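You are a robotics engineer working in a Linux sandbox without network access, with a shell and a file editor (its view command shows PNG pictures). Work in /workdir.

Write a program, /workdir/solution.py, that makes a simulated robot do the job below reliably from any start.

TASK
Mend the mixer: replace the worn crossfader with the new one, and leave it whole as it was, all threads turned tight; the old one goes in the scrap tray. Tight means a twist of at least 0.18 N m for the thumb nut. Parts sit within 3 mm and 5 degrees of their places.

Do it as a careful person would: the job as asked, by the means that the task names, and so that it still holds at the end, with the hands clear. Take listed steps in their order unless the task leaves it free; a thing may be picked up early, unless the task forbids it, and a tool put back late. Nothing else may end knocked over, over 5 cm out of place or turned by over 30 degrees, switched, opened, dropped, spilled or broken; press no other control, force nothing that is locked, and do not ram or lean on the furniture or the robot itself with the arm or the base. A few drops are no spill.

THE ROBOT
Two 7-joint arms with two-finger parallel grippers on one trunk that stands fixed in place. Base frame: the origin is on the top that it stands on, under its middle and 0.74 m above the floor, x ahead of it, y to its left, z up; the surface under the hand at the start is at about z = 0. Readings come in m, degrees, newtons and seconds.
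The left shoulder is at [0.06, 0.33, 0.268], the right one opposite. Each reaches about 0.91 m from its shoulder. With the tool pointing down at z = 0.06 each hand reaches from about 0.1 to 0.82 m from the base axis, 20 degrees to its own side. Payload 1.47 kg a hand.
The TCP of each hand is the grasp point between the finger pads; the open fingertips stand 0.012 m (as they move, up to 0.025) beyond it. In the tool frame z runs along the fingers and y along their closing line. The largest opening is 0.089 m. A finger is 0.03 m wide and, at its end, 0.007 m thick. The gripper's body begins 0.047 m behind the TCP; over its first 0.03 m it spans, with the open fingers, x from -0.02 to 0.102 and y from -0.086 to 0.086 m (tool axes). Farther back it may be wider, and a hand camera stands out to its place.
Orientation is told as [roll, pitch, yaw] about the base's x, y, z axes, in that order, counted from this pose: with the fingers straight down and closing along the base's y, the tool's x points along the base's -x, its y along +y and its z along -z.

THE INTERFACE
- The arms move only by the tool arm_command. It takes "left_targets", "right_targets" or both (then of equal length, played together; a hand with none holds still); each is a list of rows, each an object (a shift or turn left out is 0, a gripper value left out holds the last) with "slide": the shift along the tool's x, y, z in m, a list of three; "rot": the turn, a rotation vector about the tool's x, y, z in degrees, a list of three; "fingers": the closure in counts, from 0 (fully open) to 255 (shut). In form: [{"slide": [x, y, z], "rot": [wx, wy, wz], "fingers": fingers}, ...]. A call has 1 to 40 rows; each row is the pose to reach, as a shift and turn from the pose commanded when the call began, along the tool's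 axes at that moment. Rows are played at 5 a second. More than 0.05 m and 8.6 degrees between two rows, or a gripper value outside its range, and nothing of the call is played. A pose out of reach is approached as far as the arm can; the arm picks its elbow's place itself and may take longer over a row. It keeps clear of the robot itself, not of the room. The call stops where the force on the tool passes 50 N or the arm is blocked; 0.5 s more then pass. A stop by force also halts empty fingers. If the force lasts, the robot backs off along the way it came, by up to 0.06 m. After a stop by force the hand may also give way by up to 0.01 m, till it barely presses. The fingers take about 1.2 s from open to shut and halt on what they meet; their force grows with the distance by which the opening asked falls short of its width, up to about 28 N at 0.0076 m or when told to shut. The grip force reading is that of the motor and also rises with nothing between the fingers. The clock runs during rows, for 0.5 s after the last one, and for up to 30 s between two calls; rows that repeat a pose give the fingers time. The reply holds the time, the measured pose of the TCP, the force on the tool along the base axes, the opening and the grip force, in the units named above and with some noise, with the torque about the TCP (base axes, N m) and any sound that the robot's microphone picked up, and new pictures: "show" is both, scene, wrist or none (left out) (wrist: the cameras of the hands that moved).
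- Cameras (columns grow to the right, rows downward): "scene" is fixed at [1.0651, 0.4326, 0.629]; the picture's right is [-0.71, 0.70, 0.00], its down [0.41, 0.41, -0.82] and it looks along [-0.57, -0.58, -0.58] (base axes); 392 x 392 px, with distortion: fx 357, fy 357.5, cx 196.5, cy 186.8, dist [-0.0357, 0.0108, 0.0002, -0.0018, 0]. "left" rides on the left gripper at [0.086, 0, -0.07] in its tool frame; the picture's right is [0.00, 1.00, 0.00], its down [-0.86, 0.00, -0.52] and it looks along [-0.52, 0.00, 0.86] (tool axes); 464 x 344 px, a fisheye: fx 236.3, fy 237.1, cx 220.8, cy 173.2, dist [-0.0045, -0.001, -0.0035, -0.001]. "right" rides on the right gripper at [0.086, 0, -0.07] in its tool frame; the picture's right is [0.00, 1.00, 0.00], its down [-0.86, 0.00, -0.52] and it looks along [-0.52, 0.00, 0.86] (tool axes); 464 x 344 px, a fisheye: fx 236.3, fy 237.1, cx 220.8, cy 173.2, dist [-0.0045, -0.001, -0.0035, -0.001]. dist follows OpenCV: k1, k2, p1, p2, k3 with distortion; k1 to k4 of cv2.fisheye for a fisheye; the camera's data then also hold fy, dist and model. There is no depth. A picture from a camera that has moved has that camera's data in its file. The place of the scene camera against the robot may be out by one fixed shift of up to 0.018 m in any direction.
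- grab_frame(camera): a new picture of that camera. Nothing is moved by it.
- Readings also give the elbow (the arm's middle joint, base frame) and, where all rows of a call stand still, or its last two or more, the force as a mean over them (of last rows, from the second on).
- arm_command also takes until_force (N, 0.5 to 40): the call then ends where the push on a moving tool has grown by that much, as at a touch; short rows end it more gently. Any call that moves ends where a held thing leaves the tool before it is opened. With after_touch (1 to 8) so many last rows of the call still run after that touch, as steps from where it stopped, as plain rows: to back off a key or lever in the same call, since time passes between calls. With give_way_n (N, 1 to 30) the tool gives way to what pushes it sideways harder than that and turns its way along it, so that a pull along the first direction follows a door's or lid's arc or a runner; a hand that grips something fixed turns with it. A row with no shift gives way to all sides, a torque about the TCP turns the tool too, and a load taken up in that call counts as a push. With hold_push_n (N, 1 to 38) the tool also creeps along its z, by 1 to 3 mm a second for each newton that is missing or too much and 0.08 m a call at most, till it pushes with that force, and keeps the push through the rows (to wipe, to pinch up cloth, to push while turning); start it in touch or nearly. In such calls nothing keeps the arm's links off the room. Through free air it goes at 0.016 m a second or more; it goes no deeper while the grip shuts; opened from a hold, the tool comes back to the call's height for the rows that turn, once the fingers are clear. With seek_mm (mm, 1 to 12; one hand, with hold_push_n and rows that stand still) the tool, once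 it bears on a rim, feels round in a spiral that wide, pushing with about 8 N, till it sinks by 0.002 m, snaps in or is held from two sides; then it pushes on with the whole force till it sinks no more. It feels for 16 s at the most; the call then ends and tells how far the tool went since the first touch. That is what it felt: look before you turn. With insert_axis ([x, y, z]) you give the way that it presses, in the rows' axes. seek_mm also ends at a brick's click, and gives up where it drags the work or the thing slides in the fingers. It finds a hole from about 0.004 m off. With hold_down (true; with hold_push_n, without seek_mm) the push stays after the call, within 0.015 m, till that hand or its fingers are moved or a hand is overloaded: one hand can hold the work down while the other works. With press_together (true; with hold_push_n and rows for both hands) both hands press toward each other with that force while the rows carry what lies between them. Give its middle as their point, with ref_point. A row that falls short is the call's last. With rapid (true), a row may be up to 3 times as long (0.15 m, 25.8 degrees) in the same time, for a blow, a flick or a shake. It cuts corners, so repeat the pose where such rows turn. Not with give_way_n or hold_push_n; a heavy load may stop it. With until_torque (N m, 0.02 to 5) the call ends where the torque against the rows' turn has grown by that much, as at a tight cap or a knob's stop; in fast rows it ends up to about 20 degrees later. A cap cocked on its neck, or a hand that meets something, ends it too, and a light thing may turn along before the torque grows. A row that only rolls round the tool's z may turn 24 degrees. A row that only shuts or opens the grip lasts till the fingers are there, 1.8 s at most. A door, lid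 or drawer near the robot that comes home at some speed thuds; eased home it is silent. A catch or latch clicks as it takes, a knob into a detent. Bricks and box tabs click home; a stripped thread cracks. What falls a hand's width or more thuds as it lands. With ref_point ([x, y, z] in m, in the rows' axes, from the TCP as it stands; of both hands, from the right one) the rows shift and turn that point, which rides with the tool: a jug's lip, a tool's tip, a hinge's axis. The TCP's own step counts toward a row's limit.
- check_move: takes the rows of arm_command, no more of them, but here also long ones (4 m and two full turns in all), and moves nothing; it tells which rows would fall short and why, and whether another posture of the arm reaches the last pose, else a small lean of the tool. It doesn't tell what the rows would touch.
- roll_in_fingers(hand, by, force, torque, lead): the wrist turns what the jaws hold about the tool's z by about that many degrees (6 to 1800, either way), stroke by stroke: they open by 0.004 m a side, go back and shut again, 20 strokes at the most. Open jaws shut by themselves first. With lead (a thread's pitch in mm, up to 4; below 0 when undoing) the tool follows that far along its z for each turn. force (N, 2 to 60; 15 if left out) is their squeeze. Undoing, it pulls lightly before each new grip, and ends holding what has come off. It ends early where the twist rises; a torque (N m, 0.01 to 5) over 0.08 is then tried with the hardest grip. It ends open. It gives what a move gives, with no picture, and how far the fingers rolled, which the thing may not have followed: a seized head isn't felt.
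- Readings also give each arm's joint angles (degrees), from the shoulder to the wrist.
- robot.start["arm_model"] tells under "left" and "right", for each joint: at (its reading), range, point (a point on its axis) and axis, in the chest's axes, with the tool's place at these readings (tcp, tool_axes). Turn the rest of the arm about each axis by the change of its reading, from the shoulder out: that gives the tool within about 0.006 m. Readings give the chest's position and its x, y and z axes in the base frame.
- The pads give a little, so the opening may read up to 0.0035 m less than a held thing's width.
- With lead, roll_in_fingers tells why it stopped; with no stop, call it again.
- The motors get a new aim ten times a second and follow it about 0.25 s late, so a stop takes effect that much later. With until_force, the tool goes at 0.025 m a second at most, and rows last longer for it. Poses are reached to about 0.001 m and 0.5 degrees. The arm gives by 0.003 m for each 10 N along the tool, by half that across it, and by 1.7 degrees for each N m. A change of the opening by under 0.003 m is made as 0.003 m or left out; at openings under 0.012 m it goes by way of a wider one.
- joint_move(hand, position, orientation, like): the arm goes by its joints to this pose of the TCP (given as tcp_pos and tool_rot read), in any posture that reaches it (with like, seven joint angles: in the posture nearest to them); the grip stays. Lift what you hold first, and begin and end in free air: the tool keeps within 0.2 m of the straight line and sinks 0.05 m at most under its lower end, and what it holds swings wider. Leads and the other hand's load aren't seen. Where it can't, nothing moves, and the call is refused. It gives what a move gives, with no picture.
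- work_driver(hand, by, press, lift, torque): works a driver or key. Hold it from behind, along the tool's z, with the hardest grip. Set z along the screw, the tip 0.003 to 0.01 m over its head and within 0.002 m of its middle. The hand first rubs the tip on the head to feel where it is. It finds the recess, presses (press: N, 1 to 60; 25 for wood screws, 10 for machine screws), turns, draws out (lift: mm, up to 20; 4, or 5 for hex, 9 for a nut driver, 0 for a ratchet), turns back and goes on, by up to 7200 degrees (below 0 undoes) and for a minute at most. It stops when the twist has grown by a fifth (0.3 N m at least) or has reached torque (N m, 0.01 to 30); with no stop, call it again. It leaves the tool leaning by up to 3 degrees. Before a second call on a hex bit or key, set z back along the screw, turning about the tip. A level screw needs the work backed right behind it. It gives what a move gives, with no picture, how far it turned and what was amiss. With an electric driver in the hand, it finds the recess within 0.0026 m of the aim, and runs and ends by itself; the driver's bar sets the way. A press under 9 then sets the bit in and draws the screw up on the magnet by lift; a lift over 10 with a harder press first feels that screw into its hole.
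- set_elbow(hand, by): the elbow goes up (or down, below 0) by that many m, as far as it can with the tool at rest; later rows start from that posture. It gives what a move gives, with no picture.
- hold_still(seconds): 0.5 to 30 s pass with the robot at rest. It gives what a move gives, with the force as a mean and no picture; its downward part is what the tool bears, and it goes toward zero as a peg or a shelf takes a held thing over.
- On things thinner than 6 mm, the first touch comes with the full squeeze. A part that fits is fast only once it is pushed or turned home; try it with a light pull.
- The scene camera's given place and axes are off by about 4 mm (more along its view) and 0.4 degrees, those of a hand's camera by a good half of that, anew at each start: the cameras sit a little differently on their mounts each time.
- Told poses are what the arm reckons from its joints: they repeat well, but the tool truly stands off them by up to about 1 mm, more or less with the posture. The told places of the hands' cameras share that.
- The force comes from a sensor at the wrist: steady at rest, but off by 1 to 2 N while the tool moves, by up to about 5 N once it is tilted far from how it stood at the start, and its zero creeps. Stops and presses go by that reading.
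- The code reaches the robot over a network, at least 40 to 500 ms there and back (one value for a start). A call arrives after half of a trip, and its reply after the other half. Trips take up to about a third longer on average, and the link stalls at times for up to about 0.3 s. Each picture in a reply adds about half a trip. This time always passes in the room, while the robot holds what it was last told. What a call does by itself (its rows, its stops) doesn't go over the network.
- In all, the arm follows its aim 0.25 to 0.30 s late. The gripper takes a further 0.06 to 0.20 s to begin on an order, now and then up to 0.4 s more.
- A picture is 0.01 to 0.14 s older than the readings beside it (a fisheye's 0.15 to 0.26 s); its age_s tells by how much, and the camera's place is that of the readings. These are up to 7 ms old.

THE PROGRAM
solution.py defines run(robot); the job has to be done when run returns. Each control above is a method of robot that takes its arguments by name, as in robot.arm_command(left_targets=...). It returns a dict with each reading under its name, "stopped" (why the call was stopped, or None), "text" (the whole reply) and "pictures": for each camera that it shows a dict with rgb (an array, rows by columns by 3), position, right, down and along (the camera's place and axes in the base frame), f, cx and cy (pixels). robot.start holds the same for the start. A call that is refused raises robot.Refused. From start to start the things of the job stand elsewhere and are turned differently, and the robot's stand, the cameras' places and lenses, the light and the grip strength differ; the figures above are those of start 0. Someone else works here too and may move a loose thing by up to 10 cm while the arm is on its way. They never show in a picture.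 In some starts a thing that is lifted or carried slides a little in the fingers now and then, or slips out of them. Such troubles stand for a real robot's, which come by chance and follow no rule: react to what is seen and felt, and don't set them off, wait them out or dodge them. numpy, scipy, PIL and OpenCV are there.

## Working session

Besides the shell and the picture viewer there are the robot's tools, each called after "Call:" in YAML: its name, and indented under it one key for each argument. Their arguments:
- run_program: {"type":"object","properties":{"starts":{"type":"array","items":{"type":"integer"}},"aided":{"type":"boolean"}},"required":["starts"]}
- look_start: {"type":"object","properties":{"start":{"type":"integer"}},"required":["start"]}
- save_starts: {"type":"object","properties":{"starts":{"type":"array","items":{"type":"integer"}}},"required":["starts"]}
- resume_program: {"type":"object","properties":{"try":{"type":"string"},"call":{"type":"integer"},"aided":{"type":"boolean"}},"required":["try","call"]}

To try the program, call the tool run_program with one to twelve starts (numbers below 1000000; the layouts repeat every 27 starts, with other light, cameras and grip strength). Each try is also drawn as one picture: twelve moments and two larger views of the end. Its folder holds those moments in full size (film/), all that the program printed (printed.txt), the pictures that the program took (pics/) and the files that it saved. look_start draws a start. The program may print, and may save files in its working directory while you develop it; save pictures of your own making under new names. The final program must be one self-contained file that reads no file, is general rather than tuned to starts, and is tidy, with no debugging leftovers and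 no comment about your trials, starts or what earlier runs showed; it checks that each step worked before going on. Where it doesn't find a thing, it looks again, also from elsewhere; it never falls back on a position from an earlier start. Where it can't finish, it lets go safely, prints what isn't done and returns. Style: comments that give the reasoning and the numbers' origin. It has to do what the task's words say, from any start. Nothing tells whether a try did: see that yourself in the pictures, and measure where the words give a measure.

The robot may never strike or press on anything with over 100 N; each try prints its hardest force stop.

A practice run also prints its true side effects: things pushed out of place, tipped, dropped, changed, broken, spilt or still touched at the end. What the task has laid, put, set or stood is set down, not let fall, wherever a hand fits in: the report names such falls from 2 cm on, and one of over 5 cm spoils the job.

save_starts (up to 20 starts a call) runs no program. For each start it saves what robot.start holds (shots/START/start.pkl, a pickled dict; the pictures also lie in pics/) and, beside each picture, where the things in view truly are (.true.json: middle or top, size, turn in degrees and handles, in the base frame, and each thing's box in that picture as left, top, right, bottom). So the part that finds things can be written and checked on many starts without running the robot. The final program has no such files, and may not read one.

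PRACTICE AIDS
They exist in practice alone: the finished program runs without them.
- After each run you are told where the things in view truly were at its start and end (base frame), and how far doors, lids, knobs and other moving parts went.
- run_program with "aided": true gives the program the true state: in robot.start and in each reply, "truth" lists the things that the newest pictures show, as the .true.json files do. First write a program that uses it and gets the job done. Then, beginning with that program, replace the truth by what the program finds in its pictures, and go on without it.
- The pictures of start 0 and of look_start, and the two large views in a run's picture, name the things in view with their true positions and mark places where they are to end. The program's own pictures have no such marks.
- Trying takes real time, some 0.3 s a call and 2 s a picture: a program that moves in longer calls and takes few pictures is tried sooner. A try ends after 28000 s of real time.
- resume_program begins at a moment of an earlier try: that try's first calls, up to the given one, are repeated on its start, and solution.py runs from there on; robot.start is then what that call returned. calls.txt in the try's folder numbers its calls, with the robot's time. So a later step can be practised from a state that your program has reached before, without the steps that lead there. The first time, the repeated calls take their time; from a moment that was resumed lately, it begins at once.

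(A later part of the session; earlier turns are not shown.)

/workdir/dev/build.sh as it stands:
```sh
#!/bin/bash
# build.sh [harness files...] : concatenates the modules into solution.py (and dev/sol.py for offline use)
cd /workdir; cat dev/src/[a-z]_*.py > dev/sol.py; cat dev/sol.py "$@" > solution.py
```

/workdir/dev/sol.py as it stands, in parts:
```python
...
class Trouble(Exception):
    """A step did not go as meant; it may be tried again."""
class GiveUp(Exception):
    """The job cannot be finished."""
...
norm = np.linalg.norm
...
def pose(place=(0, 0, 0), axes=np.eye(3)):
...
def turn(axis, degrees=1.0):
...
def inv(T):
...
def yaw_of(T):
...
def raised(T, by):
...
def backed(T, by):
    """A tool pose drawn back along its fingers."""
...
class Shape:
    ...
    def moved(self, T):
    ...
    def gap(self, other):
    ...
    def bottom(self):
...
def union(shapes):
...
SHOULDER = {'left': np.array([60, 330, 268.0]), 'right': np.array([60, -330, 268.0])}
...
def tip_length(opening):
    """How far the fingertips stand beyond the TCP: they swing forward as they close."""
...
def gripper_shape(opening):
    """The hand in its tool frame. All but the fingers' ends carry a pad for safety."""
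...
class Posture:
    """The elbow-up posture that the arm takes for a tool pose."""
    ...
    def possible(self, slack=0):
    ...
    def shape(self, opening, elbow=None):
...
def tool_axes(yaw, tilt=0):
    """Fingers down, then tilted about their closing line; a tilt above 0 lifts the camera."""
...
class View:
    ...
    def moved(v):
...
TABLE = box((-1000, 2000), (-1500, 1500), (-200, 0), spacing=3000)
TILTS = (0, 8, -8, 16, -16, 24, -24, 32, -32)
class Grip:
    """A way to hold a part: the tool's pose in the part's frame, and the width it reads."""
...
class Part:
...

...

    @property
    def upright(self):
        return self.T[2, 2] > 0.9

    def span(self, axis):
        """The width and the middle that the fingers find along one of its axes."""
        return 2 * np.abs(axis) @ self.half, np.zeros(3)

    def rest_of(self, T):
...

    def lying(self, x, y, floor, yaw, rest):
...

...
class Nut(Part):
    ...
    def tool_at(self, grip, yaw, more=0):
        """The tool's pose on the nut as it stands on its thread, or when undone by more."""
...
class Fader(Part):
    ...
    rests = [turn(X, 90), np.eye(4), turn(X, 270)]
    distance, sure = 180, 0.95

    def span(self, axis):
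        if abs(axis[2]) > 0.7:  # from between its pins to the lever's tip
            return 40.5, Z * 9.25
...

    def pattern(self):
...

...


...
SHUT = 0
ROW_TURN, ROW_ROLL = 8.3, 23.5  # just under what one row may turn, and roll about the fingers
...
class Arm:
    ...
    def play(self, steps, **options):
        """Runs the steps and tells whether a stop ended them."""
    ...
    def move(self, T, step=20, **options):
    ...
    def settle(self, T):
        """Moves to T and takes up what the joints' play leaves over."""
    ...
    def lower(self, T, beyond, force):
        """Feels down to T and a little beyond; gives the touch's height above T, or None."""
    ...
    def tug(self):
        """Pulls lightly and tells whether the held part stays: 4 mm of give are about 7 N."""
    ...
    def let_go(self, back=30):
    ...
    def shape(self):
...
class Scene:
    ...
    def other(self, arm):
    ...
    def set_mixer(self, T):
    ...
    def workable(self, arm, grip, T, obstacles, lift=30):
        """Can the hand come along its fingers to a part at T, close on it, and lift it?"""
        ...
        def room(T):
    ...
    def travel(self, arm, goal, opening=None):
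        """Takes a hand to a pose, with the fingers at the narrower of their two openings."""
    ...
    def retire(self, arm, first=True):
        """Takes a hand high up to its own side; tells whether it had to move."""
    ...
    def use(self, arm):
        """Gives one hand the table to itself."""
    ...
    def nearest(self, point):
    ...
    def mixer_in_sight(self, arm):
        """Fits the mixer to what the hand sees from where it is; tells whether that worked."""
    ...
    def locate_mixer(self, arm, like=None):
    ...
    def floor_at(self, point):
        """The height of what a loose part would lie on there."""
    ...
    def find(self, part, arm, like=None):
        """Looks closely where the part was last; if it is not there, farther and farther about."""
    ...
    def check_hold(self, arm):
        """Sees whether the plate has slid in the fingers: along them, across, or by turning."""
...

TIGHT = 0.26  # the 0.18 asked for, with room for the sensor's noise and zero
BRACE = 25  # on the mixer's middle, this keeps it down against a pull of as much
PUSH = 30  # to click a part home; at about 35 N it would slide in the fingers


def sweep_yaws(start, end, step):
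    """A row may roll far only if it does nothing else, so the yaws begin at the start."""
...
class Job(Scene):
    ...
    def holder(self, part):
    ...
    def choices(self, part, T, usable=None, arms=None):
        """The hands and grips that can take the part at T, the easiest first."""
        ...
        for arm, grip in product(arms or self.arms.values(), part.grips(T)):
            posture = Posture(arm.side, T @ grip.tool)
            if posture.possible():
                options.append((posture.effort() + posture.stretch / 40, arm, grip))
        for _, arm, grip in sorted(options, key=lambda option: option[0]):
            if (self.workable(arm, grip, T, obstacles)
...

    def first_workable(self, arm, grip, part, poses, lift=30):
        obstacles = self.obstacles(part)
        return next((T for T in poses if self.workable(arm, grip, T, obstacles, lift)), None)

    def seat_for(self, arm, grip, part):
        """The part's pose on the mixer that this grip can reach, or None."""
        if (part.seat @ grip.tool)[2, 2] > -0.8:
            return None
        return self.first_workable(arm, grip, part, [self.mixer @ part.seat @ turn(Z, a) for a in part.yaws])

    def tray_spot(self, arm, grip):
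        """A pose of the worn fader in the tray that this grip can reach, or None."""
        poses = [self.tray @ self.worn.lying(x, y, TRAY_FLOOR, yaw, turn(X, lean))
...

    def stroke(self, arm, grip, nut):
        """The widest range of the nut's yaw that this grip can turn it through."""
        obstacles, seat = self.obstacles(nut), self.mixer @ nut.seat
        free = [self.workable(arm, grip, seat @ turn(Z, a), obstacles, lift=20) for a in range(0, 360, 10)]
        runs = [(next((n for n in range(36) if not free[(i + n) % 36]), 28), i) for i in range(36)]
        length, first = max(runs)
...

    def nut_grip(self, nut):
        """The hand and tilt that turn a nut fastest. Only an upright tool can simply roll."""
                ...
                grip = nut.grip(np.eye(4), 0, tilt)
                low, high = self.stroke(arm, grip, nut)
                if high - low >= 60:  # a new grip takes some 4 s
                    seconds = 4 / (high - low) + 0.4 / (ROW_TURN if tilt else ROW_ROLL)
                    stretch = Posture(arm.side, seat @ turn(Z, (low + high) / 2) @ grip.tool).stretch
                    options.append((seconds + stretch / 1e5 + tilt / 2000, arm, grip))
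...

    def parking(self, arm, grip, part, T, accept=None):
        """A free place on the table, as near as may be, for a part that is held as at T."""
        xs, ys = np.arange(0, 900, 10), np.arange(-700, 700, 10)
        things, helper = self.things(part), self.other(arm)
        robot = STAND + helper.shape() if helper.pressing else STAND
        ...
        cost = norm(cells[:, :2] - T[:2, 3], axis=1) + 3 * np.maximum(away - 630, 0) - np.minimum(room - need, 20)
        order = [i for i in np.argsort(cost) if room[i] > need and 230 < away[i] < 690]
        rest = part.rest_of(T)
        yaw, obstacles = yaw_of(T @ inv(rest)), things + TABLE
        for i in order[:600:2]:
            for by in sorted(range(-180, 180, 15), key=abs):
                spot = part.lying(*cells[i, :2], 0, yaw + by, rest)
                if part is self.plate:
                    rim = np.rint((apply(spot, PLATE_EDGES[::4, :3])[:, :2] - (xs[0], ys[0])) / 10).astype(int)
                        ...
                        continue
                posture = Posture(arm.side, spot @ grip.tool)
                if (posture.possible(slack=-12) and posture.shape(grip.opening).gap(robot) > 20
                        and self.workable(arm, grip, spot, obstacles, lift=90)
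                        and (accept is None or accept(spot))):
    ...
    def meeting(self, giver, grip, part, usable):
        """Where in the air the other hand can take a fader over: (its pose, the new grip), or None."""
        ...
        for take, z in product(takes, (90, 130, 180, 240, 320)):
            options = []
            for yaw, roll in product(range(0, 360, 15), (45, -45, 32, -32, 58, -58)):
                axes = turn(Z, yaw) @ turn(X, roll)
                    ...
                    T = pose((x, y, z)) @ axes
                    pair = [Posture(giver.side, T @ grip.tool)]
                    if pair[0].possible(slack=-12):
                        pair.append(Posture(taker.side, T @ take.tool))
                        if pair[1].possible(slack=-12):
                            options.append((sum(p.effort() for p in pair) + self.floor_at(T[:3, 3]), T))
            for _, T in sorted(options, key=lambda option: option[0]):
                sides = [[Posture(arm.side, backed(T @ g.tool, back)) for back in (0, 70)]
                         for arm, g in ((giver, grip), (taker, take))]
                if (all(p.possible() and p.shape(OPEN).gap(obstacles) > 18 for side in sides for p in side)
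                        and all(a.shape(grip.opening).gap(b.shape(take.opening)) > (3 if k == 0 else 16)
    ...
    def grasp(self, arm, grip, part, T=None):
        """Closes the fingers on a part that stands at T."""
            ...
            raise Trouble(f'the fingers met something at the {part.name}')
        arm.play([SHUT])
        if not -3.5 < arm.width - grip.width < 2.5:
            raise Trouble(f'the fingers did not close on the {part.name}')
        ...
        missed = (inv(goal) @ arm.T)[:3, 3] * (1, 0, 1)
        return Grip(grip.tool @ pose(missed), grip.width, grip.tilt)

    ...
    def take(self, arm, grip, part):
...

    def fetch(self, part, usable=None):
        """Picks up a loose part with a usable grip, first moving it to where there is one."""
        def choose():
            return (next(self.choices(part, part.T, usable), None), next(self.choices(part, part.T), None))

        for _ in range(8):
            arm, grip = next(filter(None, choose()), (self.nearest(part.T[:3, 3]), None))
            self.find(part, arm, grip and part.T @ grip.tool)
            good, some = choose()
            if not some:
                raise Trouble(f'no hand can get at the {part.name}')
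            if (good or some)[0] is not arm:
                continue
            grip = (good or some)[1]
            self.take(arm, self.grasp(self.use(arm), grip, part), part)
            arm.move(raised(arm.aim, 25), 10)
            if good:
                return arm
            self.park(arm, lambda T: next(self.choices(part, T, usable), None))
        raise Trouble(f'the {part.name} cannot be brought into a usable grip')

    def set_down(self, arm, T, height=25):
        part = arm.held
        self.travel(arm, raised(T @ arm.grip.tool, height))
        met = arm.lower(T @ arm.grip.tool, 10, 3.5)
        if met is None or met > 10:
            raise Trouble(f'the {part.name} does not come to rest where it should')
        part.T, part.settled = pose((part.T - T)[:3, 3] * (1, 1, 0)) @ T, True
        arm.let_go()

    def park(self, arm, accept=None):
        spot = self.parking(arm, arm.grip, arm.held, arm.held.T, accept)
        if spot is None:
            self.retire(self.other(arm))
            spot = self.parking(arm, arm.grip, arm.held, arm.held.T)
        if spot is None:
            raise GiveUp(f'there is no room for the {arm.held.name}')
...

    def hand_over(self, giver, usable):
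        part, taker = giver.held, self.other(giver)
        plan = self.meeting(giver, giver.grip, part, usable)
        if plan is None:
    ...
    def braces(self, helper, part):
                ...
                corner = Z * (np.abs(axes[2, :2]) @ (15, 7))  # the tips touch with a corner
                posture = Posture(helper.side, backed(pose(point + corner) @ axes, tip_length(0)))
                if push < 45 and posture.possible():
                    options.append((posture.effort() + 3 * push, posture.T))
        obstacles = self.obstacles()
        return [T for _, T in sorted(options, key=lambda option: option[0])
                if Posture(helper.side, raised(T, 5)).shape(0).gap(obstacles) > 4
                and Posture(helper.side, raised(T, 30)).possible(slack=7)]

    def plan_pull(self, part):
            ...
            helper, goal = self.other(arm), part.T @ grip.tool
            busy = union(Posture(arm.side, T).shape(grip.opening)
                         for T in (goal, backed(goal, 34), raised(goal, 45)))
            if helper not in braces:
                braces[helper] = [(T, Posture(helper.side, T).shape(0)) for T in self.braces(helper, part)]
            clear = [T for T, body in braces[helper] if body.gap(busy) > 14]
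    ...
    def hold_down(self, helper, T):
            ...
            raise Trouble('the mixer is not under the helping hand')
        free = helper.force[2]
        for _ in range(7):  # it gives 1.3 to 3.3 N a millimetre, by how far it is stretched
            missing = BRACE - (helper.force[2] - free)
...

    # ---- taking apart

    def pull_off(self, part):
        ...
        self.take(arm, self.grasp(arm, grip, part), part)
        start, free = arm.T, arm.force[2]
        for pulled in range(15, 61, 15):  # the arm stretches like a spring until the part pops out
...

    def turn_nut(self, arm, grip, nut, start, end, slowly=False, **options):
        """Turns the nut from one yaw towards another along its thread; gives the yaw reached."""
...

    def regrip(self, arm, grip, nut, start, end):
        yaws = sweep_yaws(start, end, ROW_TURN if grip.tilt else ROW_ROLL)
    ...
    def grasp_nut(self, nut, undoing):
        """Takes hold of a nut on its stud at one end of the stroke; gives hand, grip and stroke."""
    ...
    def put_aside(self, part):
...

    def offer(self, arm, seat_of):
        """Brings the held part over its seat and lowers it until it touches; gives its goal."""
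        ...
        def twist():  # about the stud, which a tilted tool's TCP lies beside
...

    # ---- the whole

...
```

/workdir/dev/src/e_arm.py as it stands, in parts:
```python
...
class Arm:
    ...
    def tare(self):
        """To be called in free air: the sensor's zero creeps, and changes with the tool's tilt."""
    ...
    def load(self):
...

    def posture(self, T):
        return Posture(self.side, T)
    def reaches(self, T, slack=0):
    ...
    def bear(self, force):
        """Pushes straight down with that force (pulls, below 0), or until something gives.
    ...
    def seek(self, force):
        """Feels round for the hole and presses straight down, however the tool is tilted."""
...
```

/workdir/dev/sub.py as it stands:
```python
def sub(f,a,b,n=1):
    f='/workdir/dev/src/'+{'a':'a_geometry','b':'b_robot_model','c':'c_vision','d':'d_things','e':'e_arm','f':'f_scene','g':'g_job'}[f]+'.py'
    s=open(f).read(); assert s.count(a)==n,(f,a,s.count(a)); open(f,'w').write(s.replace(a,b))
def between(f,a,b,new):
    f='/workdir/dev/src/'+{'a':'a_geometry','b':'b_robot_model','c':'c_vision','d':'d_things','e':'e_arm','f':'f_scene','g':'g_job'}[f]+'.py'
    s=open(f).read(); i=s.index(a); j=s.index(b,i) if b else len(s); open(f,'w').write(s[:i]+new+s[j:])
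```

```bash
cd /workdir && cat v/nuts.py; ls runs | tail -15; python3 v/nuts.py 016_start29 016_start31 016_start32 016_start50 016_start54 016_start45 2>&1 | cut -c1-600
```

```text
import sys,re
for d in sys.argv[1:]:
    on=False; out=[]
    for l in open(f'/workdir/runs/{d}/log.txt'):
        if '> screw_on' in l or '> push_on' in l or 'END' in l:
            if out: print(d,' '.join(out[:2]),f'..{len(out)}..',' '.join(out[-int(__import__("os").environ.get("N",11)):-2]))
            on='screw_on' in l; out=[]; go=False
        m=re.search(r'#\d+ [lr] (\d+)r \(\S+ \S+ (\S+)\) \(\S+ \S+ (\S+)\) F\(\S+ \S+ (\S+)\) Tz (\S+) w(\S+)',l)
        if on and m:
            if "'until_force': 3.5" in l: go=True
            if go: out.append(f"[{m[1]}r z{m[2]} y{m[3]} T{m[5]} w{m[6]}{' SEEK' if 'seek' in l else ''}{' !' if 'torque grew' in l else ''}]")
015_start31
015_start38
015_start50
016_start29
016_start30
016_start31
016_start32
016_start37
016_start39
016_start45
016_start47
016_start50
016_start51
016_start52
016_start54
016_start29 [6r z106.8 y-60 T0.02 w25.1] [13r z106.0 y30 T0.02 w25.1] ..24.. [13r z102.2 y30 T-0.03 w24.8] [15r z102.0 y-59 T-0.01 w24.8] [34r z101.5 y31 T0.02 w24.8] [15r z102.7 y-59 T-0.04 w24.8] [34r z102.6 y-72 T-0.04 w24.8 !] [33r z100.5 y31 T0.07 w25.1] [15r z100.2 y-60 T-0.06 w25.1] [2r z100.2 y-63 T0.14 w24.8] [2r z100.2 y-67 T0.23 w24.8]
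016_start29 [6r z106.7 y-50 T-0.03 w24.8] [13r z106.1 y40 T0.01 w24.8] ..30.. [32r z101.9 y-66 T-0.23 w24.8 !] [32r z101.8 y-67 T-0.28 w24.8 !] [32r z101.7 y-68 T-0.22 w24.8 !] [32r z101.4 y-69 T-0.21 w24.8 !] [32r z101.3 y-70 T-0.21 w24.8 !] [32r z101.2 y-71 T-0.24 w24.8 !] [32r z100.9 y-112 T-0.11 w25.1 !] [27r z100.8 y135 T-0.14 w24.8 !] [13r z101.0 y41 T0.36 w24.8]
016_start31 [6r z114.1 y-162 T0.01 w24.8] [5r z112.0 y-161 T0.02 w24.8 SEEK] ..76.. [2r z107.0 y-176 T0.17 w25.7] [2r z107.0 y180 T0.12 w25.1] [9r z106.8 y169 T0.01 w24.8 !] [8r z106.8 y119 T0.11 w25.1] [13r z106.1 y-161 T-0.01 w24.8] [11r z106.1 y-161 T-0.06 w24.8 !] [11r z106.8 y119 T0.14 w25.1] [13r z106.4 y-161 T-0.09 w24.8] [2r z106.3 y-164 T0.32 w25.1]
016_start31 [6r z107.2 y-61 T0.01 w25.7] [13r z106.4 y29 T0.02 w25.7] ..24.. [13r z103.0 y29 T-0.03 w25.7] [15r z103.2 y-61 T0.03 w25.7] [34r z102.4 y29 T0.05 w25.7] [15r z102.0 y-61 T-0.02 w25.7] [34r z102.0 y-66 T0.01 w25.1 !] [33r z100.5 y29 T0.06 w25.1] [15r z101.9 y-61 T-0.04 w25.1] [2r z101.8 y-65 T0.07 w25.1] [2r z101.8 y-68 T0.25 w24.8]
016_start32 [6r z106.2 y-61 T-0.01 w24.8] [13r z105.1 y30 T-0.03 w24.8] ..48.. [33r z100.0 y-76 T-0.27 w24.8 !] [32r z99.8 y30 T0.26 w25.2] [15r z100.0 y-60 T0.04 w25.6] [2r z100.0 y-64 T0.21 w25.6] [2r z100.0 y-68 T0.17 w25.2] [2r z100.0 y-72 T0.11 w25.2] [2r z100.1 y-76 T0.13 w24.8] [2r z100.1 y-80 T0.27 w24.8] [2r z100.1 y-84 T0.36 w25.2]
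016_start32 [6r z107.8 y-50 T-0.02 w25.6] [13r z107.3 y40 T0.01 w25.6] ..24.. [13r z103.5 y40 T0.01 w25.6] [15r z103.2 y-50 T0.01 w25.6] [34r z102.1 y42 T-0.15 w25.2 !] [15r z102.8 y-50 T-0.06 w25.6] [34r z102.8 y-50 T-0.13 w25.2 !] [34r z101.1 y40 T0.06 w24.8] [15r z101.8 y-50 T0.08 w24.8] [2r z101.6 y-53 T0.27 w24.8] [2r z101.4 y-57 T0.40 w25.2]
016_start50 [6r z109.1 y-59 T-0.01 w25.6] [5r z106.3 y-59 T-0.01 w25.6 SEEK] ..32.. [17r z100.6 y32 T0.25 w25.3] [15r z100.3 y-58 T0.04 w25.3] [2r z100.2 y-62 T0.25 w25.6] [2r z100.2 y-66 T0.19 w25.6] [2r z100.1 y-70 T0.12 w25.3] [2r z99.9 y-74 T0.10 w25.3] [2r z99.9 y-78 T0.18 w24.9] [2r z99.9 y-82 T0.29 w24.9] [2r z99.9 y-86 T0.33 w25.3]
016_start50 [6r z108.2 y-48 T-0.02 w25.3] [13r z107.9 y41 T0.02 w24.9] ..21.. [15r z104.7 y-48 T0.01 w24.9] [13r z104.1 y41 T0.01 w24.9] [15r z103.9 y-48 T0.02 w24.9] [13r z103.4 y41 T0.03 w24.9] [15r z103.5 y-49 T0.01 w24.9] [34r z102.8 y42 T-0.01 w24.9 !] [15r z103.4 y-48 T0.03 w24.9] [34r z103.4 y-58 T-0.19 w24.9 !] [33r z103.2 y43 T0.33 w25.3]
016_start54 [6r z107.9 y-66 T0.00 w25.0] [13r z107.9 y-66 T0.00 w25.0 !] ..23.. [15r z104.1 y-66 T0.02 w25.0] [13r z103.3 y24 T-0.03 w25.0] [15r z105.2 y-66 T0.01 w25.0] [13r z104.5 y24 T0.01 w25.0] [15r z103.1 y-66 T0.02 w25.0] [34r z102.4 y24 T-0.02 w25.0] [15r z102.7 y-66 T0.01 w25.0] [34r z102.6 y-127 T-0.13 w25.0 !] [27r z101.7 y25 T0.31 w25.3]
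016_start54 [6r z108.6 y-56 T0.00 w25.0] [13r z109.7 y-74 T-0.02 w25.0 !] ..26.. [15r z103.5 y-56 T0.02 w25.0] [34r z102.7 y34 T0.01 w25.0] [15r z103.4 y-56 T0.01 w25.0] [34r z103.3 y-91 T-0.14 w25.0 !] [30r z102.9 y35 T0.05 w25.3 !] [15r z103.4 y-56 T0.00 w25.3] [34r z103.3 y-56 T-0.13 w25.3 !] [34r z103.1 y-85 T-0.12 w25.3 !] [30r z101.3 y35 T0.38 w25.3]
016_start45 [6r z107.6 y-71 T-0.01 w25.5] [13r z107.0 y20 T0.01 w25.5] ..33.. [2r z102.8 y-94 T0.04 w25.2] [31r z103.0 y-98 T-0.23 w24.7 !] [31r z102.7 y-106 T-0.21 w24.7 !] [30r z100.9 y19 T0.12 w25.5] [15r z101.7 y-70 T-0.03 w25.5] [2r z101.4 y-74 T0.10 w25.2] [2r z101.2 y-78 T0.10 w24.7] [2r z101.1 y-82 T0.20 w24.7] [2r z101.1 y-86 T0.33 w24.7]
016_start45 [6r z107.7 y-51 T-0.02 w24.7] [13r z110.2 y39 T-0.03 w24.7] ..5.. [6r z107.7 y-51 T-0.02 w24.7] [13r z110.2 y39 T-0.03 w24.7] [15r z104.6 y-51 T-0.03 w19.5]
```

```bash
cd /workdir && grep -h "hold_push_n" runs/016_start29/log.txt runs/016_start31/log.txt runs/016_start37/log.txt | cut -c1-420; grep -h "commanded\|short\|out of reach" runs/016_*/log.txt | grep -v TOUCH | cut -c1-330 | head -8; ls runs/016_start52; head -c 1500 runs/016_start52/calls.txt
```

```text
 700     #258 l 5r (650.0 225.2 80.9) (0 -1 60) F(0.0 -1.0 0.6) Tz -0.04 w18.1 j7 -100 {'hold_push_n': 30, 'insert_axis': '', 'seek_mm': 4} row 5: it sank and bears again, or is held from two sides; the commanded pose is now the measured one [('the left tool went since the first touch', [-0.0012, -0.0016, -0.0063]), ('heard', 'snap')]
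1016     #362 l 5r (618.0 298.7 105.6) (-0 -1 -120) F(0.8 0.3 1.2) Tz 0.01 w14.0 j7 61 {'hold_push_n': 30, 'insert_axis': '', 'seek_mm': 4} row 5: it sank and bears again, or is held from two sides; the commanded pose is now the measured one [('the left tool went since the first touch', [0.0009, 0.0005, -0.0011]), ('heard', 'snap')]
1047     #375 l 5r (572.0 219.5 105.0) (1 1 -120) F(0.1 -0.1 1.0) Tz 0.05 w14.0 j7 73 {'hold_push_n': 30, 'insert_axis': '', 'seek_mm': 4} row 5: it sank and bears again, or is held from two sides; the commanded pose is now the measured one [('the left tool went since the first touch', [-0.0009, -0.0002, -0.0011]), ('heard', 'snap')]
1073     #388 l 5r (649.1 228.1 107.2) (-0 0 150) F(-0.6 0.9 2.0) Tz 0.00 w14.0 j7 -18 {'hold_push_n': 30, 'insert_axis': '', 'seek_mm': 4} row 5: it sank and bears again, or is held from two sides; the commanded pose is now the measured one [('the left tool went since the first touch', [-0.0013, 0.0009, -0.007])]
1075     #389 l 5r (648.4 228.9 105.9) (-0 1 150) F(-4.3 1.7 27.2) Tz -0.03 w14.0 j7 -18 {'hold_push_n': 30, 'insert_axis': '', 'give_way_n': 2}  [('heard', 'snap')]
 835     #330 l 5r (736.3 103.5 83.5) (2 9 119) F(-7.2 -6.7 10.5) Tz 0.39 w18.0 j7 -43 {'hold_push_n': 30, 'insert_axis': '', 'seek_mm': 4}  [('the left tool went since the first touch', [0.0015, 0.0013, -0.0026])]
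 836     #331 l 5r (735.5 102.4 79.6) (1 8 119) F(-4.8 -1.1 25.8) Tz 0.21 w18.0 j7 -42 {'hold_push_n': 30, 'insert_axis': '', 'give_way_n': 2}  [('heard', 'snap')]
 915     #368 l 5r (768.3 32.5 112.0) (0 24 -161) F(0.8 1.1 0.8) Tz 0.02 w24.8 j7 62 {'hold_push_n': 5, 'insert_axis': '', 'seek_mm': 4} row 5: it sank and bears again, or is held from two sides; the commanded pose is now the measured one [('the left tool went since the first touch', [-0.0002, 0.0009, -0.0025])]
1301     #487 l 5r (656.6 108.6 105.7) (0 0 -151) F(0.5 0.8 1.3) Tz -0.01 w22.0 j7 47 {'hold_push_n': 30, 'insert_axis': '', 'seek_mm': 4} row 5: it sank and bears again, or is held from two sides; the commanded pose is now the measured one [('the left tool went since the first touch', [-0.0009, 0.0001, -0.0069]), ('heard', 'snap')]
1327     #500 l 5r (700.6 28.0 107.3) (0 -8 29) F(0.6 0.8 1.1) Tz -0.04 w22.0 j7 -115 {'hold_push_n': 30, 'insert_axis': '', 'seek_mm': 4} row 5: it sank and bears again, or is held from two sides; the commanded pose is now the measured one [('the left tool went since the first touch', [0.0, 0.0011, -0.0079]), ('heard', 'snap')]
1359     #513 l 5r (735.4 99.7 107.8) (2 -8 -62) F(-0.2 0.7 1.6) Tz 0.00 w22.0 j7 128 {'hold_push_n': 30, 'insert_axis': '', 'seek_mm': 4} row 5: it sank and bears again, or is held from two sides; the commanded pose is now the measured one [('the left tool went since the first touch', [-0.0013, -0.0006, 0.0002])]
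1361     #514 l 5r (734.9 99.8 106.1) (3 -9 -61) F(-6.0 2.9 24.9) Tz 0.05 w22.0 j7 127 {'hold_push_n': 30, 'insert_axis': '', 'give_way_n': 2}  [('heard', 'snap')]
 738     #275 r 5r (715.6 -113.0 76.7) (0 1 74) F(0.5 -0.3 -0.5) Tz -0.01 w18.0 j7 123 {'hold_push_n': 30, 'insert_axis': '', 'seek_mm': 4} row 5: it sank and bears again, or is held from two sides; the commanded pose is now the measured one [('the right tool went since the first touch', [0.0003, 0.0009, -0.0061]), ('heard', 'snap')]
1170     #418 r 5r (664.8 -52.1 105.2) (-1 1 164) F(0.0 -0.1 -0.5) Tz 0.02 w22.0 j7 43 {'hold_push_n': 30, 'insert_axis': '', 'seek_mm': 4} row 5: it sank and bears again, or is held from two sides; the commanded pose is now the measured one [('the right tool went since the first touch', [-0.0008, -0.0004, -0.0012]), ('heard', 'snap')]
1199     #431 r 5r (638.8 -140.7 105.8) (-1 1 164) F(-0.8 -0.2 0.9) Tz -0.01 w22.0 j7 35 {'hold_push_n': 30, 'insert_axis': '', 'seek_mm': 4} row 5: it sank and bears again, or is held from two sides; the commanded pose is now the measured one [('the right tool went since the first touch', [-0.0007, -0.0003, 0.0002])]
1201     #432 r 5r (638.7 -140.4 104.3) (-2 1 164) F(-5.0 -1.6 24.3) Tz 0.01 w22.0 j7 35 {'hold_push_n': 30, 'insert_axis': '', 'give_way_n': 2}  [('heard', 'snap')]
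 606     #226 r 22r (459.7 -277.6 96.5) (-30 -30 109) F(0.4 -0.4 -0.5) Tz 0.04 w38.3 j7 9  row 17: the held thing left the tool; the commanded pose is now the measured one 
 700     #258 l 5r (650.0 225.2 80.9) (0 -1 60) F(0.0 -1.0 0.6) Tz -0.04 w18.1 j7 -100 {'hold_push_n': 30, 'insert_axis': '', 'seek_mm': 4} row 5: it sank and bears again, or is held from two sides; the commanded pose is now the measured one [('the left tool went since the first touch', [-0.0012, -0.0016, -0.0063]), ('heard', 's
 839     #304 l 34r (615.1 160.2 102.6) (0 0 -72) F(2.9 0.3 0.2) Tz -0.04 w24.8 j7 120 {'until_torque': 0.1} row 4: the torque grew by the amount asked; the commanded pose is now the measured one 
 957     #338 l 34r (691.1 291.4 102.1) (0 0 -59) F(0.0 0.4 1.3) Tz -0.19 w24.8 j7 114 {'until_torque': 0.1} row 4: the torque grew by the amount asked; the commanded pose is now the measured one 
 958     #339 l 33r (691.0 291.3 102.0) (0 0 -66) F(0.4 -0.1 0.1) Tz -0.21 w24.8 j7 108 {'until_torque': 0.1} row 4: the torque grew by the amount asked; the commanded pose is now the measured one 
 960     #340 l 32r (691.0 291.2 101.9) (0 0 -66) F(1.3 0.2 0.2) Tz -0.23 w24.8 j7 107 {'until_torque': 0.1} row 3: the torque grew by the amount asked; the commanded pose is now the measured one 
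 961     #341 l 32r (691.0 291.2 101.8) (0 0 -67) F(0.1 0.0 0.3) Tz -0.28 w24.8 j7 106 {'until_torque': 0.1} row 3: the torque grew by the amount asked; the commanded pose is now the measured one 
 963     #342 l 32r (691.1 291.0 101.7) (0 0 -68) F(0.3 0.3 0.3) Tz -0.22 w24.8 j7 105 {'until_torque': 0.1} row 3: the torque grew by the amount asked; the commanded pose is now the measured one 
calls.txt
film
film.png
log.txt
pics
printed.txt
solution.py
views.pkl
1 1.2 s arm_command
2 2.4 s arm_command
3 3.8 s set_elbow
4 8.6 s arm_command
5 8.6 s grab_frame
6 13.5 s arm_command
7 13.5 s grab_frame
8 13.6 s grab_frame
9 23.0 s arm_command
10 28.1 s arm_command
11 28.2 s grab_frame
12 30.9 s arm_command
13 32.0 s set_elbow
14 32.0 s grab_frame
15 34.9 s arm_command
16 36.1 s set_elbow
17 36.2 s grab_frame
18 41.5 s arm_command
19 43.2 s set_elbow
20 48.1 s arm_command
21 49.5 s set_elbow
22 49.6 s grab_frame
23 52.3 s arm_command
24 52.4 s grab_frame
25 55.1 s arm_command
26 55.1 s grab_frame
27 60.7 s arm_command
28 60.8 s grab_frame
29 63.7 s arm_command
30 69.3 s arm_command
31 73.3 s arm_command
32 76.0 s arm_command
33 77.2 s arm_command
34 78.2 s arm_command
35 80.6 s arm_command
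36 86.7 s arm_command
37 87.8 s set_elbow
38 89.3 s arm_command
39 90.1 s arm_command
40 90.9 s arm_command
41 91.7 s arm_command
42 91.8 s grab_frame
43 92.6 s arm_command
44 93.4 s arm_command
45 95.4 s arm_command
46 96.8 s arm_command
47 98.6 s arm_command
48 99.8 s arm_command
49 108.4 s arm_command
50 110.8 s arm_command
51 111.9 s arm_command
52 113.1 s arm_command
53 119.2 s arm_command
54 120.8 s arm_command
55 125.6 s arm_command
56 129.7 s arm_command
57 130.8 s set_elbow
58 130.8 s grab_frame
59 133.5 s arm_command
60 139.0 s arm_command
61 140.2 s set_elbow
62 149.2 s arm_command
63 151.2 s arm_command
64 152.1 s set_elbow
65 152.9 s arm_command
66 154.3 s arm_command
67 158.7 s arm_command
68 161.0 s set_elbow
69 166.3 s arm_command
70 167.
```

```bash
cd /workdir && for f in runs/0*/log.txt; do n=$(grep -c "held thing left\|slipped" $f); [ $n -gt 0 ] && echo $f $n && grep "held thing left\|PRINT.*slipped" $f | cut -c1-200 | head -4; done; ls runs | wc -l; ls runs | tr '\n' ' '; grep -n "fell short\|short" runs/016_start52/log.txt | head -5; sed -n '1,400p' runs/016_start52/log.txt | grep "PRINT"
```

```text
runs/010_start0/log.txt 2
778 l go (599.7 419.7 150.1) F(0.1 0.2 -0.2) T(-0.02 0.04 0.01) w0.0 j7 42 (-0.2 0.0 0.6) (0.1 -0.1 0.0) stopped in row 4 (left hand): the held thing left the tool [('heard', 'thud')]
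780 l go (610.3 389.6 149.0) F(-0.2 -0.1 0.1) T(0.02 -0.01 0.00) w0.0 j7 51 (-98.7 261.7 5.6) (0.1 -0.0 -55.3) stopped in row 1 (left hand): the held thing left the tool 
runs/014_start0/log.txt 5
 762     #307 l 13r (510.2 -110.3 51.9) (0 0 -110) F(-0.1 0.1 0.1) Tz 0.01 w0.0 j7 112 {'until_force': 3.5} row 1: the held thing left the tool; the commanded pose is now the measured one 
 762 PRINT Trying again: the thumb nut slipped from the fingers
runs/015_start31/log.txt 4
 711     #264 r 3r (371.2 -310.8 112.4) (-0 -58 60) F(0.7 3.8 0.2) Tz -0.16 w59.2 j7 32  row 3: the held thing left the tool; the commanded pose is now the measured one 
 740     #276 r 3r (369.7 -313.0 111.5) (-4 -61 64) F(0.8 4.1 -0.4) Tz -0.18 w61.7 j7 26  row 3: the held thing left the tool; the commanded pose is now the measured one 
 768     #288 r 3r (371.6 -311.1 111.7) (-0 -58 60) F(0.8 4.0 -0.2) Tz -0.17 w60.1 j7 31  row 3: the held thing left the tool; the commanded pose is now the measured one 
 796     #300 r 3r (372.0 -311.9 112.6) (-0 -58 60) F(1.0 4.2 -0.1) Tz -0.15 w60.5 j7 32  row 3: the held thing left the tool; the commanded pose is now the measured one 
runs/015_start38/log.txt 5
 398     #155 l 38r (690.4 120.6 140.1) (0 0 -112) F(0.6 0.3 0.2) Tz 0.00 w0.0 j7 81  row 7: the held thing left the tool; the commanded pose is now the measured one 
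 398 PRINT Trying again: the thumb nut slipped from the fingers
runs/016_start29/log.txt 4
 606     #226 r 22r (459.7 -277.6 96.5) (-30 -30 109) F(0.4 -0.4 -0.5) Tz 0.04 w38.3 j7 9  row 17: the held thing left the tool; the commanded pose is now the measured one 
 606 PRINT Trying again: the new crossfader slipped from the fingers
runs/016_start37/log.txt 4
1211     #438 r 8r (500.1 -428.7 113.2) (-0 -0 165) F(0.2 1.7 -0.9) Tz -0.01 w36.4 j7 1  row 1: the held thing left the tool; the commanded pose is now the measured one 
1219     #444 r 8r (500.7 -435.5 185.0) (0 0 164) F(-0.6 -0.5 -1.1) Tz -0.01 w50.8 j7 3  row 3: the held thing left the tool; the commanded pose is now the measured one 
1227     #450 r 8r (500.4 -434.8 176.3) (0 0 164) F(-0.4 -0.2 -0.7) Tz 0.00 w65.2 j7 2  row 3: the held thing left the tool; the commanded pose is now the measured one 
1235     #456 r 8r (500.6 -434.9 94.8) (0 0 164) F(0.3 -0.3 -1.0) Tz 0.00 w85.6 j7 1  row 1: the held thing left the tool; the commanded pose is now the measured one 
runs/016_start45/log.txt 1
 640     #264 r 3r (654.3 144.4 76.0) (2 -22 82) F(0.4 0.4 0.8) Tz -0.01 w33.3 j7 118  row 3: the held thing left the tool; the commanded pose is now the measured one 
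34
004_start0 005_start0 006_start0 007_start0 008_start0 009_start0 010_start0 011_start1 011_start11 011_start17 011_start19 011_start23 011_start25 011_start3 011_start9 012_start0 013_start0 014_start0 015_start29 015_start31 015_start38 015_start50 016_start29 016_start30 016_start31 016_start32 016_start37 016_start39 016_start45 016_start47 016_start50 016_start51 016_start52 016_start54  153 PRINT Trying again: the mixer is not under the helping hand
 188 PRINT Trying again: row 1 steps farther than a row can; nothing moved
 223 PRINT Trying again: row 1 steps farther than a row can; nothing moved
 258 PRINT Trying again: row 1 steps farther than a row can; nothing moved
 492 PRINT Trying again: the thumb nut does not come to rest where it should
 496 PRINT Trying again: the thumb nut does not come to rest where it should
 500 PRINT Trying again: the thumb nut does not come to rest where it should
 504 PRINT Trying again: the thumb nut does not come to rest where it should
 508 PRINT Stopped: the thumb nut does not come to rest where it should. Not done: take off a thumb nut; take off a thumb nut; take off the plate; put the worn crossfader in the tray; fit the new crossfader; put the plate back; tighten a thumb nut; tighten a thumb nut; put a channel fader cap back; put a channel fader cap back; put a crossfader cap back
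 512 PRINT The right hand is not clear: the thumb nut does not come to rest where it should
```

```bash
cd /workdir && cat > /tmp/e1.py <<'EOF'
import sys; sys.path.insert(0,'/workdir/dev')
from sub import *
sub('g','''TIGHT = 0.26  # the 0.18 asked for, with room for the sensor's noise and zero
BRACE = 25  # on the mixer's middle, this keeps it down against a pull of as much
PUSH = 30  # to click a part home; at about 35 N it would slide in the fingers
''','''TIGHT = 0.26  # the 0.18 asked for, with room for the sensor's noise and zero
BRACE = 25  # on the mixer's middle, this keeps it down against a pull of as much
FIRM = 30  # to click a part home or draw it off; at about 35 N it would slide in the fingers
''')
sub('g','''            posture = Posture(arm.side, T @ grip.tool)
            if posture.possible():
                options.append((posture.effort() + posture.stretch / 40, arm, grip))
''','''            if arm.reaches(T @ grip.tool):
                posture = arm.posture(T @ grip.tool)
                options.append((posture.effort() + posture.stretch / 40, arm, grip))
''')
between('g','    def first_workable','    def tray_spot','''    def first_workable(self, arm, grip, part, poses, lift=30):
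        obstacles = self.obstacles(part)
        return next((T for T in poses if self.workable(arm, grip.plan, T, obstacles, lift)), None)

    def seat_for(self, arm, grip, part):
        """The part's pose on the mixer that this grip can reach, or None."""
        if (part.seat @ grip.tool)[2, 2] > -0.8:
            return None
        seats = [self.mixer @ part.seat @ turn(Z, yaw) for yaw in part.yaws]
        return self.first_workable(arm, grip, part, seats)

''')
sub('g','''        free = [self.workable(arm, grip, seat @ turn(Z, a), obstacles, lift=20) for a in range(0, 360, 10)]
''','''        free = [self.workable(arm, grip.plan, seat @ turn(Z, yaw), obstacles, lift=20)
                for yaw in range(0, 360, 10)]
''')
sub('g','''stretch = Posture(arm.side, seat @ turn(Z, (low + high) / 2) @ grip.tool).stretch''','''stretch = arm.posture(seat @ turn(Z, (low + high) / 2) @ grip.tool).stretch''')
sub('g','''        order = [i for i in np.argsort(cost) if room[i] > need and 230 < away[i] < 690]
        rest = part.rest_of(T)
        yaw, obstacles = yaw_of(T @ inv(rest)), things + TABLE
        for i in order[:600:2]:
            for by in sorted(range(-180, 180, 15), key=abs):
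                spot = part.lying(*cells[i, :2], 0, yaw + by, rest)
''','''        nearest = np.minimum(*(norm(cells[:, :2] - s[:2], axis=1) for s in SHOULDER.values()))
        order = [i for i in np.argsort(cost) if room[i] > need and nearest[i] > 230 and away[i] < 690]
        rest = part.rest_of(T)
        yaw, obstacles = yaw_of(T @ inv(rest)), things + TABLE
        # A steeply tilted finger reaches lower than the part, which then has a centimetre to fall.
        hand = gripper_shape(round(grip.width)).moved(part.lying(0, 0, 0, 0, rest) @ grip.tool)
        for i in order[:600:2]:
            for by in sorted(range(-180, 180, 15), key=abs):
                spot = part.lying(*cells[i, :2], max(1.5 - hand.bottom(), 0), yaw + by, rest)
''')
sub('g','''        xs, ys = np.arange(0, 900, 10), np.arange(-700, 700, 10)
''','''        xs, ys = np.arange(60, 900, 10), np.arange(-700, 700, 10)
''')
sub('g','''                posture = Posture(arm.side, spot @ grip.tool)
                if (posture.possible(slack=-12) and posture.shape(grip.opening).gap(robot) > 20
''','''                if (arm.reaches(spot @ grip.tool, slack=-12)
                        and arm.posture(spot @ grip.tool).shape(grip.opening).gap(robot) > 20
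''')
sub('g','''                    pair = [Posture(giver.side, T @ grip.tool)]
                    if pair[0].possible(slack=-12):
                        pair.append(Posture(taker.side, T @ take.tool))
                        if pair[1].possible(slack=-12):
                            options.append((sum(p.effort() for p in pair) + self.floor_at(T[:3, 3]), T))
''','''                    if all(arm.reaches(T @ g.tool, slack=-12) for arm, g in hands):
                        effort = sum(arm.posture(T @ g.tool).effort() for arm, g in hands)
                        options.append((effort + self.floor_at(T[:3, 3]), T))
''')
sub('g','''            options = []
            for yaw, roll in product(range(0, 360, 15)''','''            hands, options = ((giver, grip), (taker, take)), []
            for yaw, roll in product(range(0, 360, 15)''')
sub('g','''                sides = [[Posture(arm.side, backed(T @ g.tool, back)) for back in (0, 70)]
                         for arm, g in ((giver, grip), (taker, take))]
''','''                sides = [[arm.posture(backed(T @ g.tool, back)) for back in (0, 70)] for arm, g in hands]
''')
sub('g','''        arm.play([SHUT])
        if not -3.5''','''        arm.tare()
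        arm.play([SHUT])
        if not -3.5''')
sub('g','return Grip(grip.tool @ pose(missed), grip.width, grip.tilt)','return Grip(grip.tool @ pose(missed), grip.width, grip.tilt, grip)')
between('g','    def fetch(','    def set_down','''    def fetch(self, part, usable=None):
        """Picks up a loose part with a usable grip, first moving it to where there is one."""
        def tipped(grip):
            """The part's axes once the hand has swung by a quarter turn, from camera down to up."""
            return tool_axes(0, grip.tilt + 90) @ inv(grip.tool)

        def righting(arm, grip):
            return grip.tilt == TILTS[-1] and tipped(grip)[2, 2] > part.T[2, 2] + 0.5

        def wanted(T):
            return next(self.choices(part, T, righting if part.toppled else usable), None)

        def choose():
            good = wanted(part.T)
            return good, good or next(self.choices(part, part.T), None)

        for _ in range(8):
            arm, grip = choose()[1] or (self.nearest(part.T[:3, 3]), None)
            self.find(part, arm, grip and part.T @ grip.tool)
            good, some = choose()
            if not some:
                raise Trouble(f'no hand can get at the {part.name}')
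            if some[0] is not arm:
                continue
            self.take(arm, self.grasp(self.use(arm), some[1], part), part)
            arm.move(raised(arm.aim, 25), 10)
            if not good:
                self.park(arm, wanted)
            elif part.toppled:
                self.park(arm, like=pose(part.T[:3, 3], tipped(arm.grip)[:3, :3]))
                part.settled = False
            else:
                return arm
        raise Trouble(f'the {part.name} cannot be brought into a usable grip')

''')
between('g','    def park(','    def hand_over','''    def park(self, arm, accept=None, like=None):
        """Puts the held part on the table, the same way up as it is now, or as in the pose like."""
        like = arm.held.T if like is None else like
        spot = self.parking(arm, arm.grip, arm.held, like, accept)
        if spot is None:
            self.retire(self.other(arm))
            spot = self.parking(arm, arm.grip, arm.held, like)
        if spot is None:
            raise GiveUp(f'there is no room for the {arm.held.name}')
        self.set_down(arm, spot)

''')
sub('g','''        plan = self.meeting(giver, giver.grip, part, usable)''','''        plan = self.meeting(giver, giver.grip.plan, part, usable)''')
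sub('g','''                posture = Posture(helper.side, backed(pose(point + corner) @ axes, tip_length(0)))
                if push < 45 and posture.possible():
                    options.append((posture.effort() + 3 * push, posture.T))
''','''                T = backed(pose(point + corner) @ axes, tip_length(0))
                if push < 45 and helper.reaches(T):
                    options.append((helper.posture(T).effort() + 3 * push, T))
''')
sub('g','''                if Posture(helper.side, raised(T, 5)).shape(0).gap(obstacles) > 4
                and Posture(helper.side, raised(T, 30)).possible(slack=7)]''','''                if helper.posture(raised(T, 5)).shape(0).gap(obstacles) > 4
                and helper.reaches(raised(T, 30), slack=7)]''')
sub('g','''busy = union(Posture(arm.side, T).shape(grip.opening)''','''busy = union(arm.posture(T).shape(grip.opening)''')
sub('g','''[(T, Posture(helper.side, T).shape(0)) for''','''[(T, helper.posture(T).shape(0)) for''')
between('g','        free = helper.force[2]\n','\n    # ---- taking apart','''        helper.bear(BRACE)
''')
between('g','        start, free = arm.T, arm.force[2]','    def turn_nut','''        start = arm.T
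        arm.bear(-FIRM)
        if arm.load[2] < -6:
            arm.move(start, 3)
            part.fitted = True
            arm.let_go()
            raise Trouble(f'the {part.name} does not come off')
        arm.aim = arm.T
        arm.move(raised(start, 42), 10)
        return arm

''')
between('g','    def turn_nut','    def regrip','''    def turn_nut(self, arm, grip, nut, start, end, step=ROW_ROLL, **options):
        """Turns the nut from one yaw towards another along its thread; gives the yaw reached."""
        yaws = sweep_yaws(start, end, min(step, ROW_TURN) if grip.tilt else step)
        if arm.play([nut.tool_at(grip, yaw, yaw - start) for yaw in yaws], **options):
            middle = (start + end) / 2
            end = middle + yaw_of(inv(nut.T @ turn(Z, middle)) @ arm.T @ inv(grip.tool))
        nut.undone += end - start
        return end

''')
sub('g','''        low, high = self.stroke(arm, grip, nut)
        self.grasp(arm, grip, nut, nut.tool_at(grip, low if undoing else high) @ inv(grip.tool))
''','''        low, high = self.stroke(arm, grip, nut)
        self.grasp(arm, grip, nut, nut.tool_at(grip, low if undoing else high) @ inv(grip.tool))
''')
between('g','    def offer(','    # ---- the whole','''    def offer(self, arm, seat):
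        """Brings the held part over a seat on the mixer and lowers it to a touch; gives its goal."""
        part = arm.held
        for looked in (False, True):
            self.travel(arm, raised(self.mixer @ seat @ arm.grip.tool, part.entry + 14))
            if part is self.plate or looked or self.mixer_in_sight(arm):
                break
            self.locate_mixer(arm)
        if part is self.plate:
            self.check_hold(arm)
        goal = self.mixer @ seat @ arm.grip.tool
        arm.settle(raised(goal, part.entry + 5))
        arm.lower(goal, 3, 5 if part is self.plate else 3.5)
        return goal

    def push_on(self, part):
        """Fits a cap, the new fader or the plate."""
        def usable(arm, grip):
            return self.seat_for(arm, grip, part) is not None

        def passable(arm, grip):
            return usable(arm, grip) or (grip.width == 76 and self.meeting(arm, grip, part, usable))

        def home():  # the plate has no catch, but sinks to its level only over both studs
            return arm.T[2, 3] - goal[2, 3] < 2 if part is self.plate else 'snap' in arm.heard

        if self.holder(part):  # it would not go on as it was held
            self.park(self.holder(part))
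        if part is self.plate:  # once in the hand, it hides the mixer
            self.locate_mixer(self.nearest(self.mixer[:3, 3]))
        arm = self.fetch(part, passable if part is self.new else usable)
        if not usable(arm, arm.grip):
            arm = self.hand_over(arm, usable)
        seat = self.seat_for(arm, arm.grip, part)
        if seat is None:
            raise Trouble(f'the seat of the {part.name} is out of reach')
        goal = self.offer(arm, inv(self.mixer) @ seat)
        for _ in range(2):
            if not home():
                arm.seek(10 if part is self.plate else FIRM)
            if not home() and part is not self.plate:  # the search may end before the catch takes
                arm.bear(FIRM)
                arm.bear(0)
        if not home():
            raise Trouble(f'the {part.name} does not go home')
        arm.let_go()
        part.fitted = True
        self.set_mixer(self.mixer)

    def start_nut(self, nut):
        """Sets a nut on its stud and turns it till the thread holds; gives hand, grip and stroke."""
        arm, best = self.nut_grip(nut)
        self.fetch(nut, lambda a, grip: a is arm and grip.tilt == best.tilt)
        grip, (low, high) = arm.grip, self.stroke(arm, arm.grip, nut)
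        for _ in range(3):
            goal = raised(self.offer(arm, nut.seat @ turn(Z, high)), nut.thread * nut.climb)
            if arm.T[2, 3] - goal[2, 3] > 1.4:  # it stands on the stud's tip, 2.7 mm above the thread
                arm.seek(5)
            if abs(arm.T[2, 3] - goal[2, 3]) < 2:
                # The stud has centred the nut, so its axis is now known by touch. The first turn
                # bears down a little, or the joints' play may lift it off again.
                arm.held = None
                nut.T, nut.undone = pose((arm.T - goal)[:3, 3] - 1.8 * Z) @ self.mixer @ nut.seat, nut.thread
                self.turn_nut(arm, grip, nut, high, low)
                nut.T = raised(nut.T, 1.5)
                arm.move(nut.tool_at(grip, low))
                if arm.tug():
                    nut.fitted, arm.grip = True, None
                    self.regrip(arm, grip, nut, low, high)
                    return arm, grip, low, high
                self.take(arm, grip, nut)
            arm.move(raised(arm.aim, 15), 5)
        raise Trouble('the nut does not take on its stud')

    def screw_on(self, nut):
        if self.holder(nut):  # it would not go on as it was held
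            self.park(self.holder(nut))
        arm, grip, low, high = self.grasp_nut(nut, undoing=False) if nut.fitted else self.start_nut(nut)
        yaw, twists = high, []  # the twist after each small step since the nut met resistance
        # The fingers may slip over the nut's corners before the twist is full; then less will do.
        while max(twists[-1:], default=0) < (TIGHT if len(twists) < 12 else 0.21):
            if nut.undone < -nut.thread / 2:
                raise Trouble('the nut does not tighten')
            if yaw - low < 10:
                self.regrip(arm, grip, nut, yaw, high)
                yaw = high
            if twists and max(twists[-10:]) > 0.08:  # it now grows by 0.012 N m a degree
                yaw = self.turn_nut(arm, grip, nut, yaw, yaw - 4)
                twists.append(arm.twist(nut.T[:3, 3]))
            else:
                step = ROW_TURN if nut.undone - (yaw - low) < 200 else ROW_ROLL
                yaw = self.turn_nut(arm, grip, nut, yaw, low, step, until_torque=0.1)
                twists = [0.1] * (yaw > low or abs(arm.twist(nut.T[:3, 3])) > 0.06)
        arm.let_go()
        if nut.undone > nut.thread / 3:
            self.put_aside(nut)
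            raise Trouble('the nut jammed high on its thread')
        nut.undone = 0
        self.set_mixer(self.mixer)

''')
sub('e','''    def posture(self, T):''','''    def twist(self, point):
        """The torque about the upright through a point, which a tilted tool's TCP lies beside."""
        return (self.torque - self.zero_torque + np.cross(self.T[:3, 3] - point, self.load) / 1000)[2]

    def posture(self, T):''')
sub('d','''    @property
    def upright(self):
        return self.T[2, 2] > 0.9

''','''    @property
    def toppled(self):
        """Does it lie so that no grip from above can put it on its seat?"""
        return self.T[2, 2] < 0.7

''')
sub('d','''    distance, sure = 180, 0.95

''','''    distance, sure = 180, 0.95
    toppled = False  # the hands can turn it over between them

''')
EOF
python3 /tmp/e1.py && grep -n "upright\|PUSH\|press(" dev/src/*.py; dev/build.sh && python3 -m pyflakes dev/sol.py
```

```text
dev/src/b_robot_model.py:65:        """A cost that favours an upright tool, a bent arm and a centred last joint."""
dev/src/e_arm.py:58:        """The torque about the upright through a point, which a tilted tool's TCP lies beside."""
dev/src/g_job.py:66:        """The hand and tilt that turn a nut fastest. Only an upright tool can simply roll."""
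python3.13: No module named pyflakes
```

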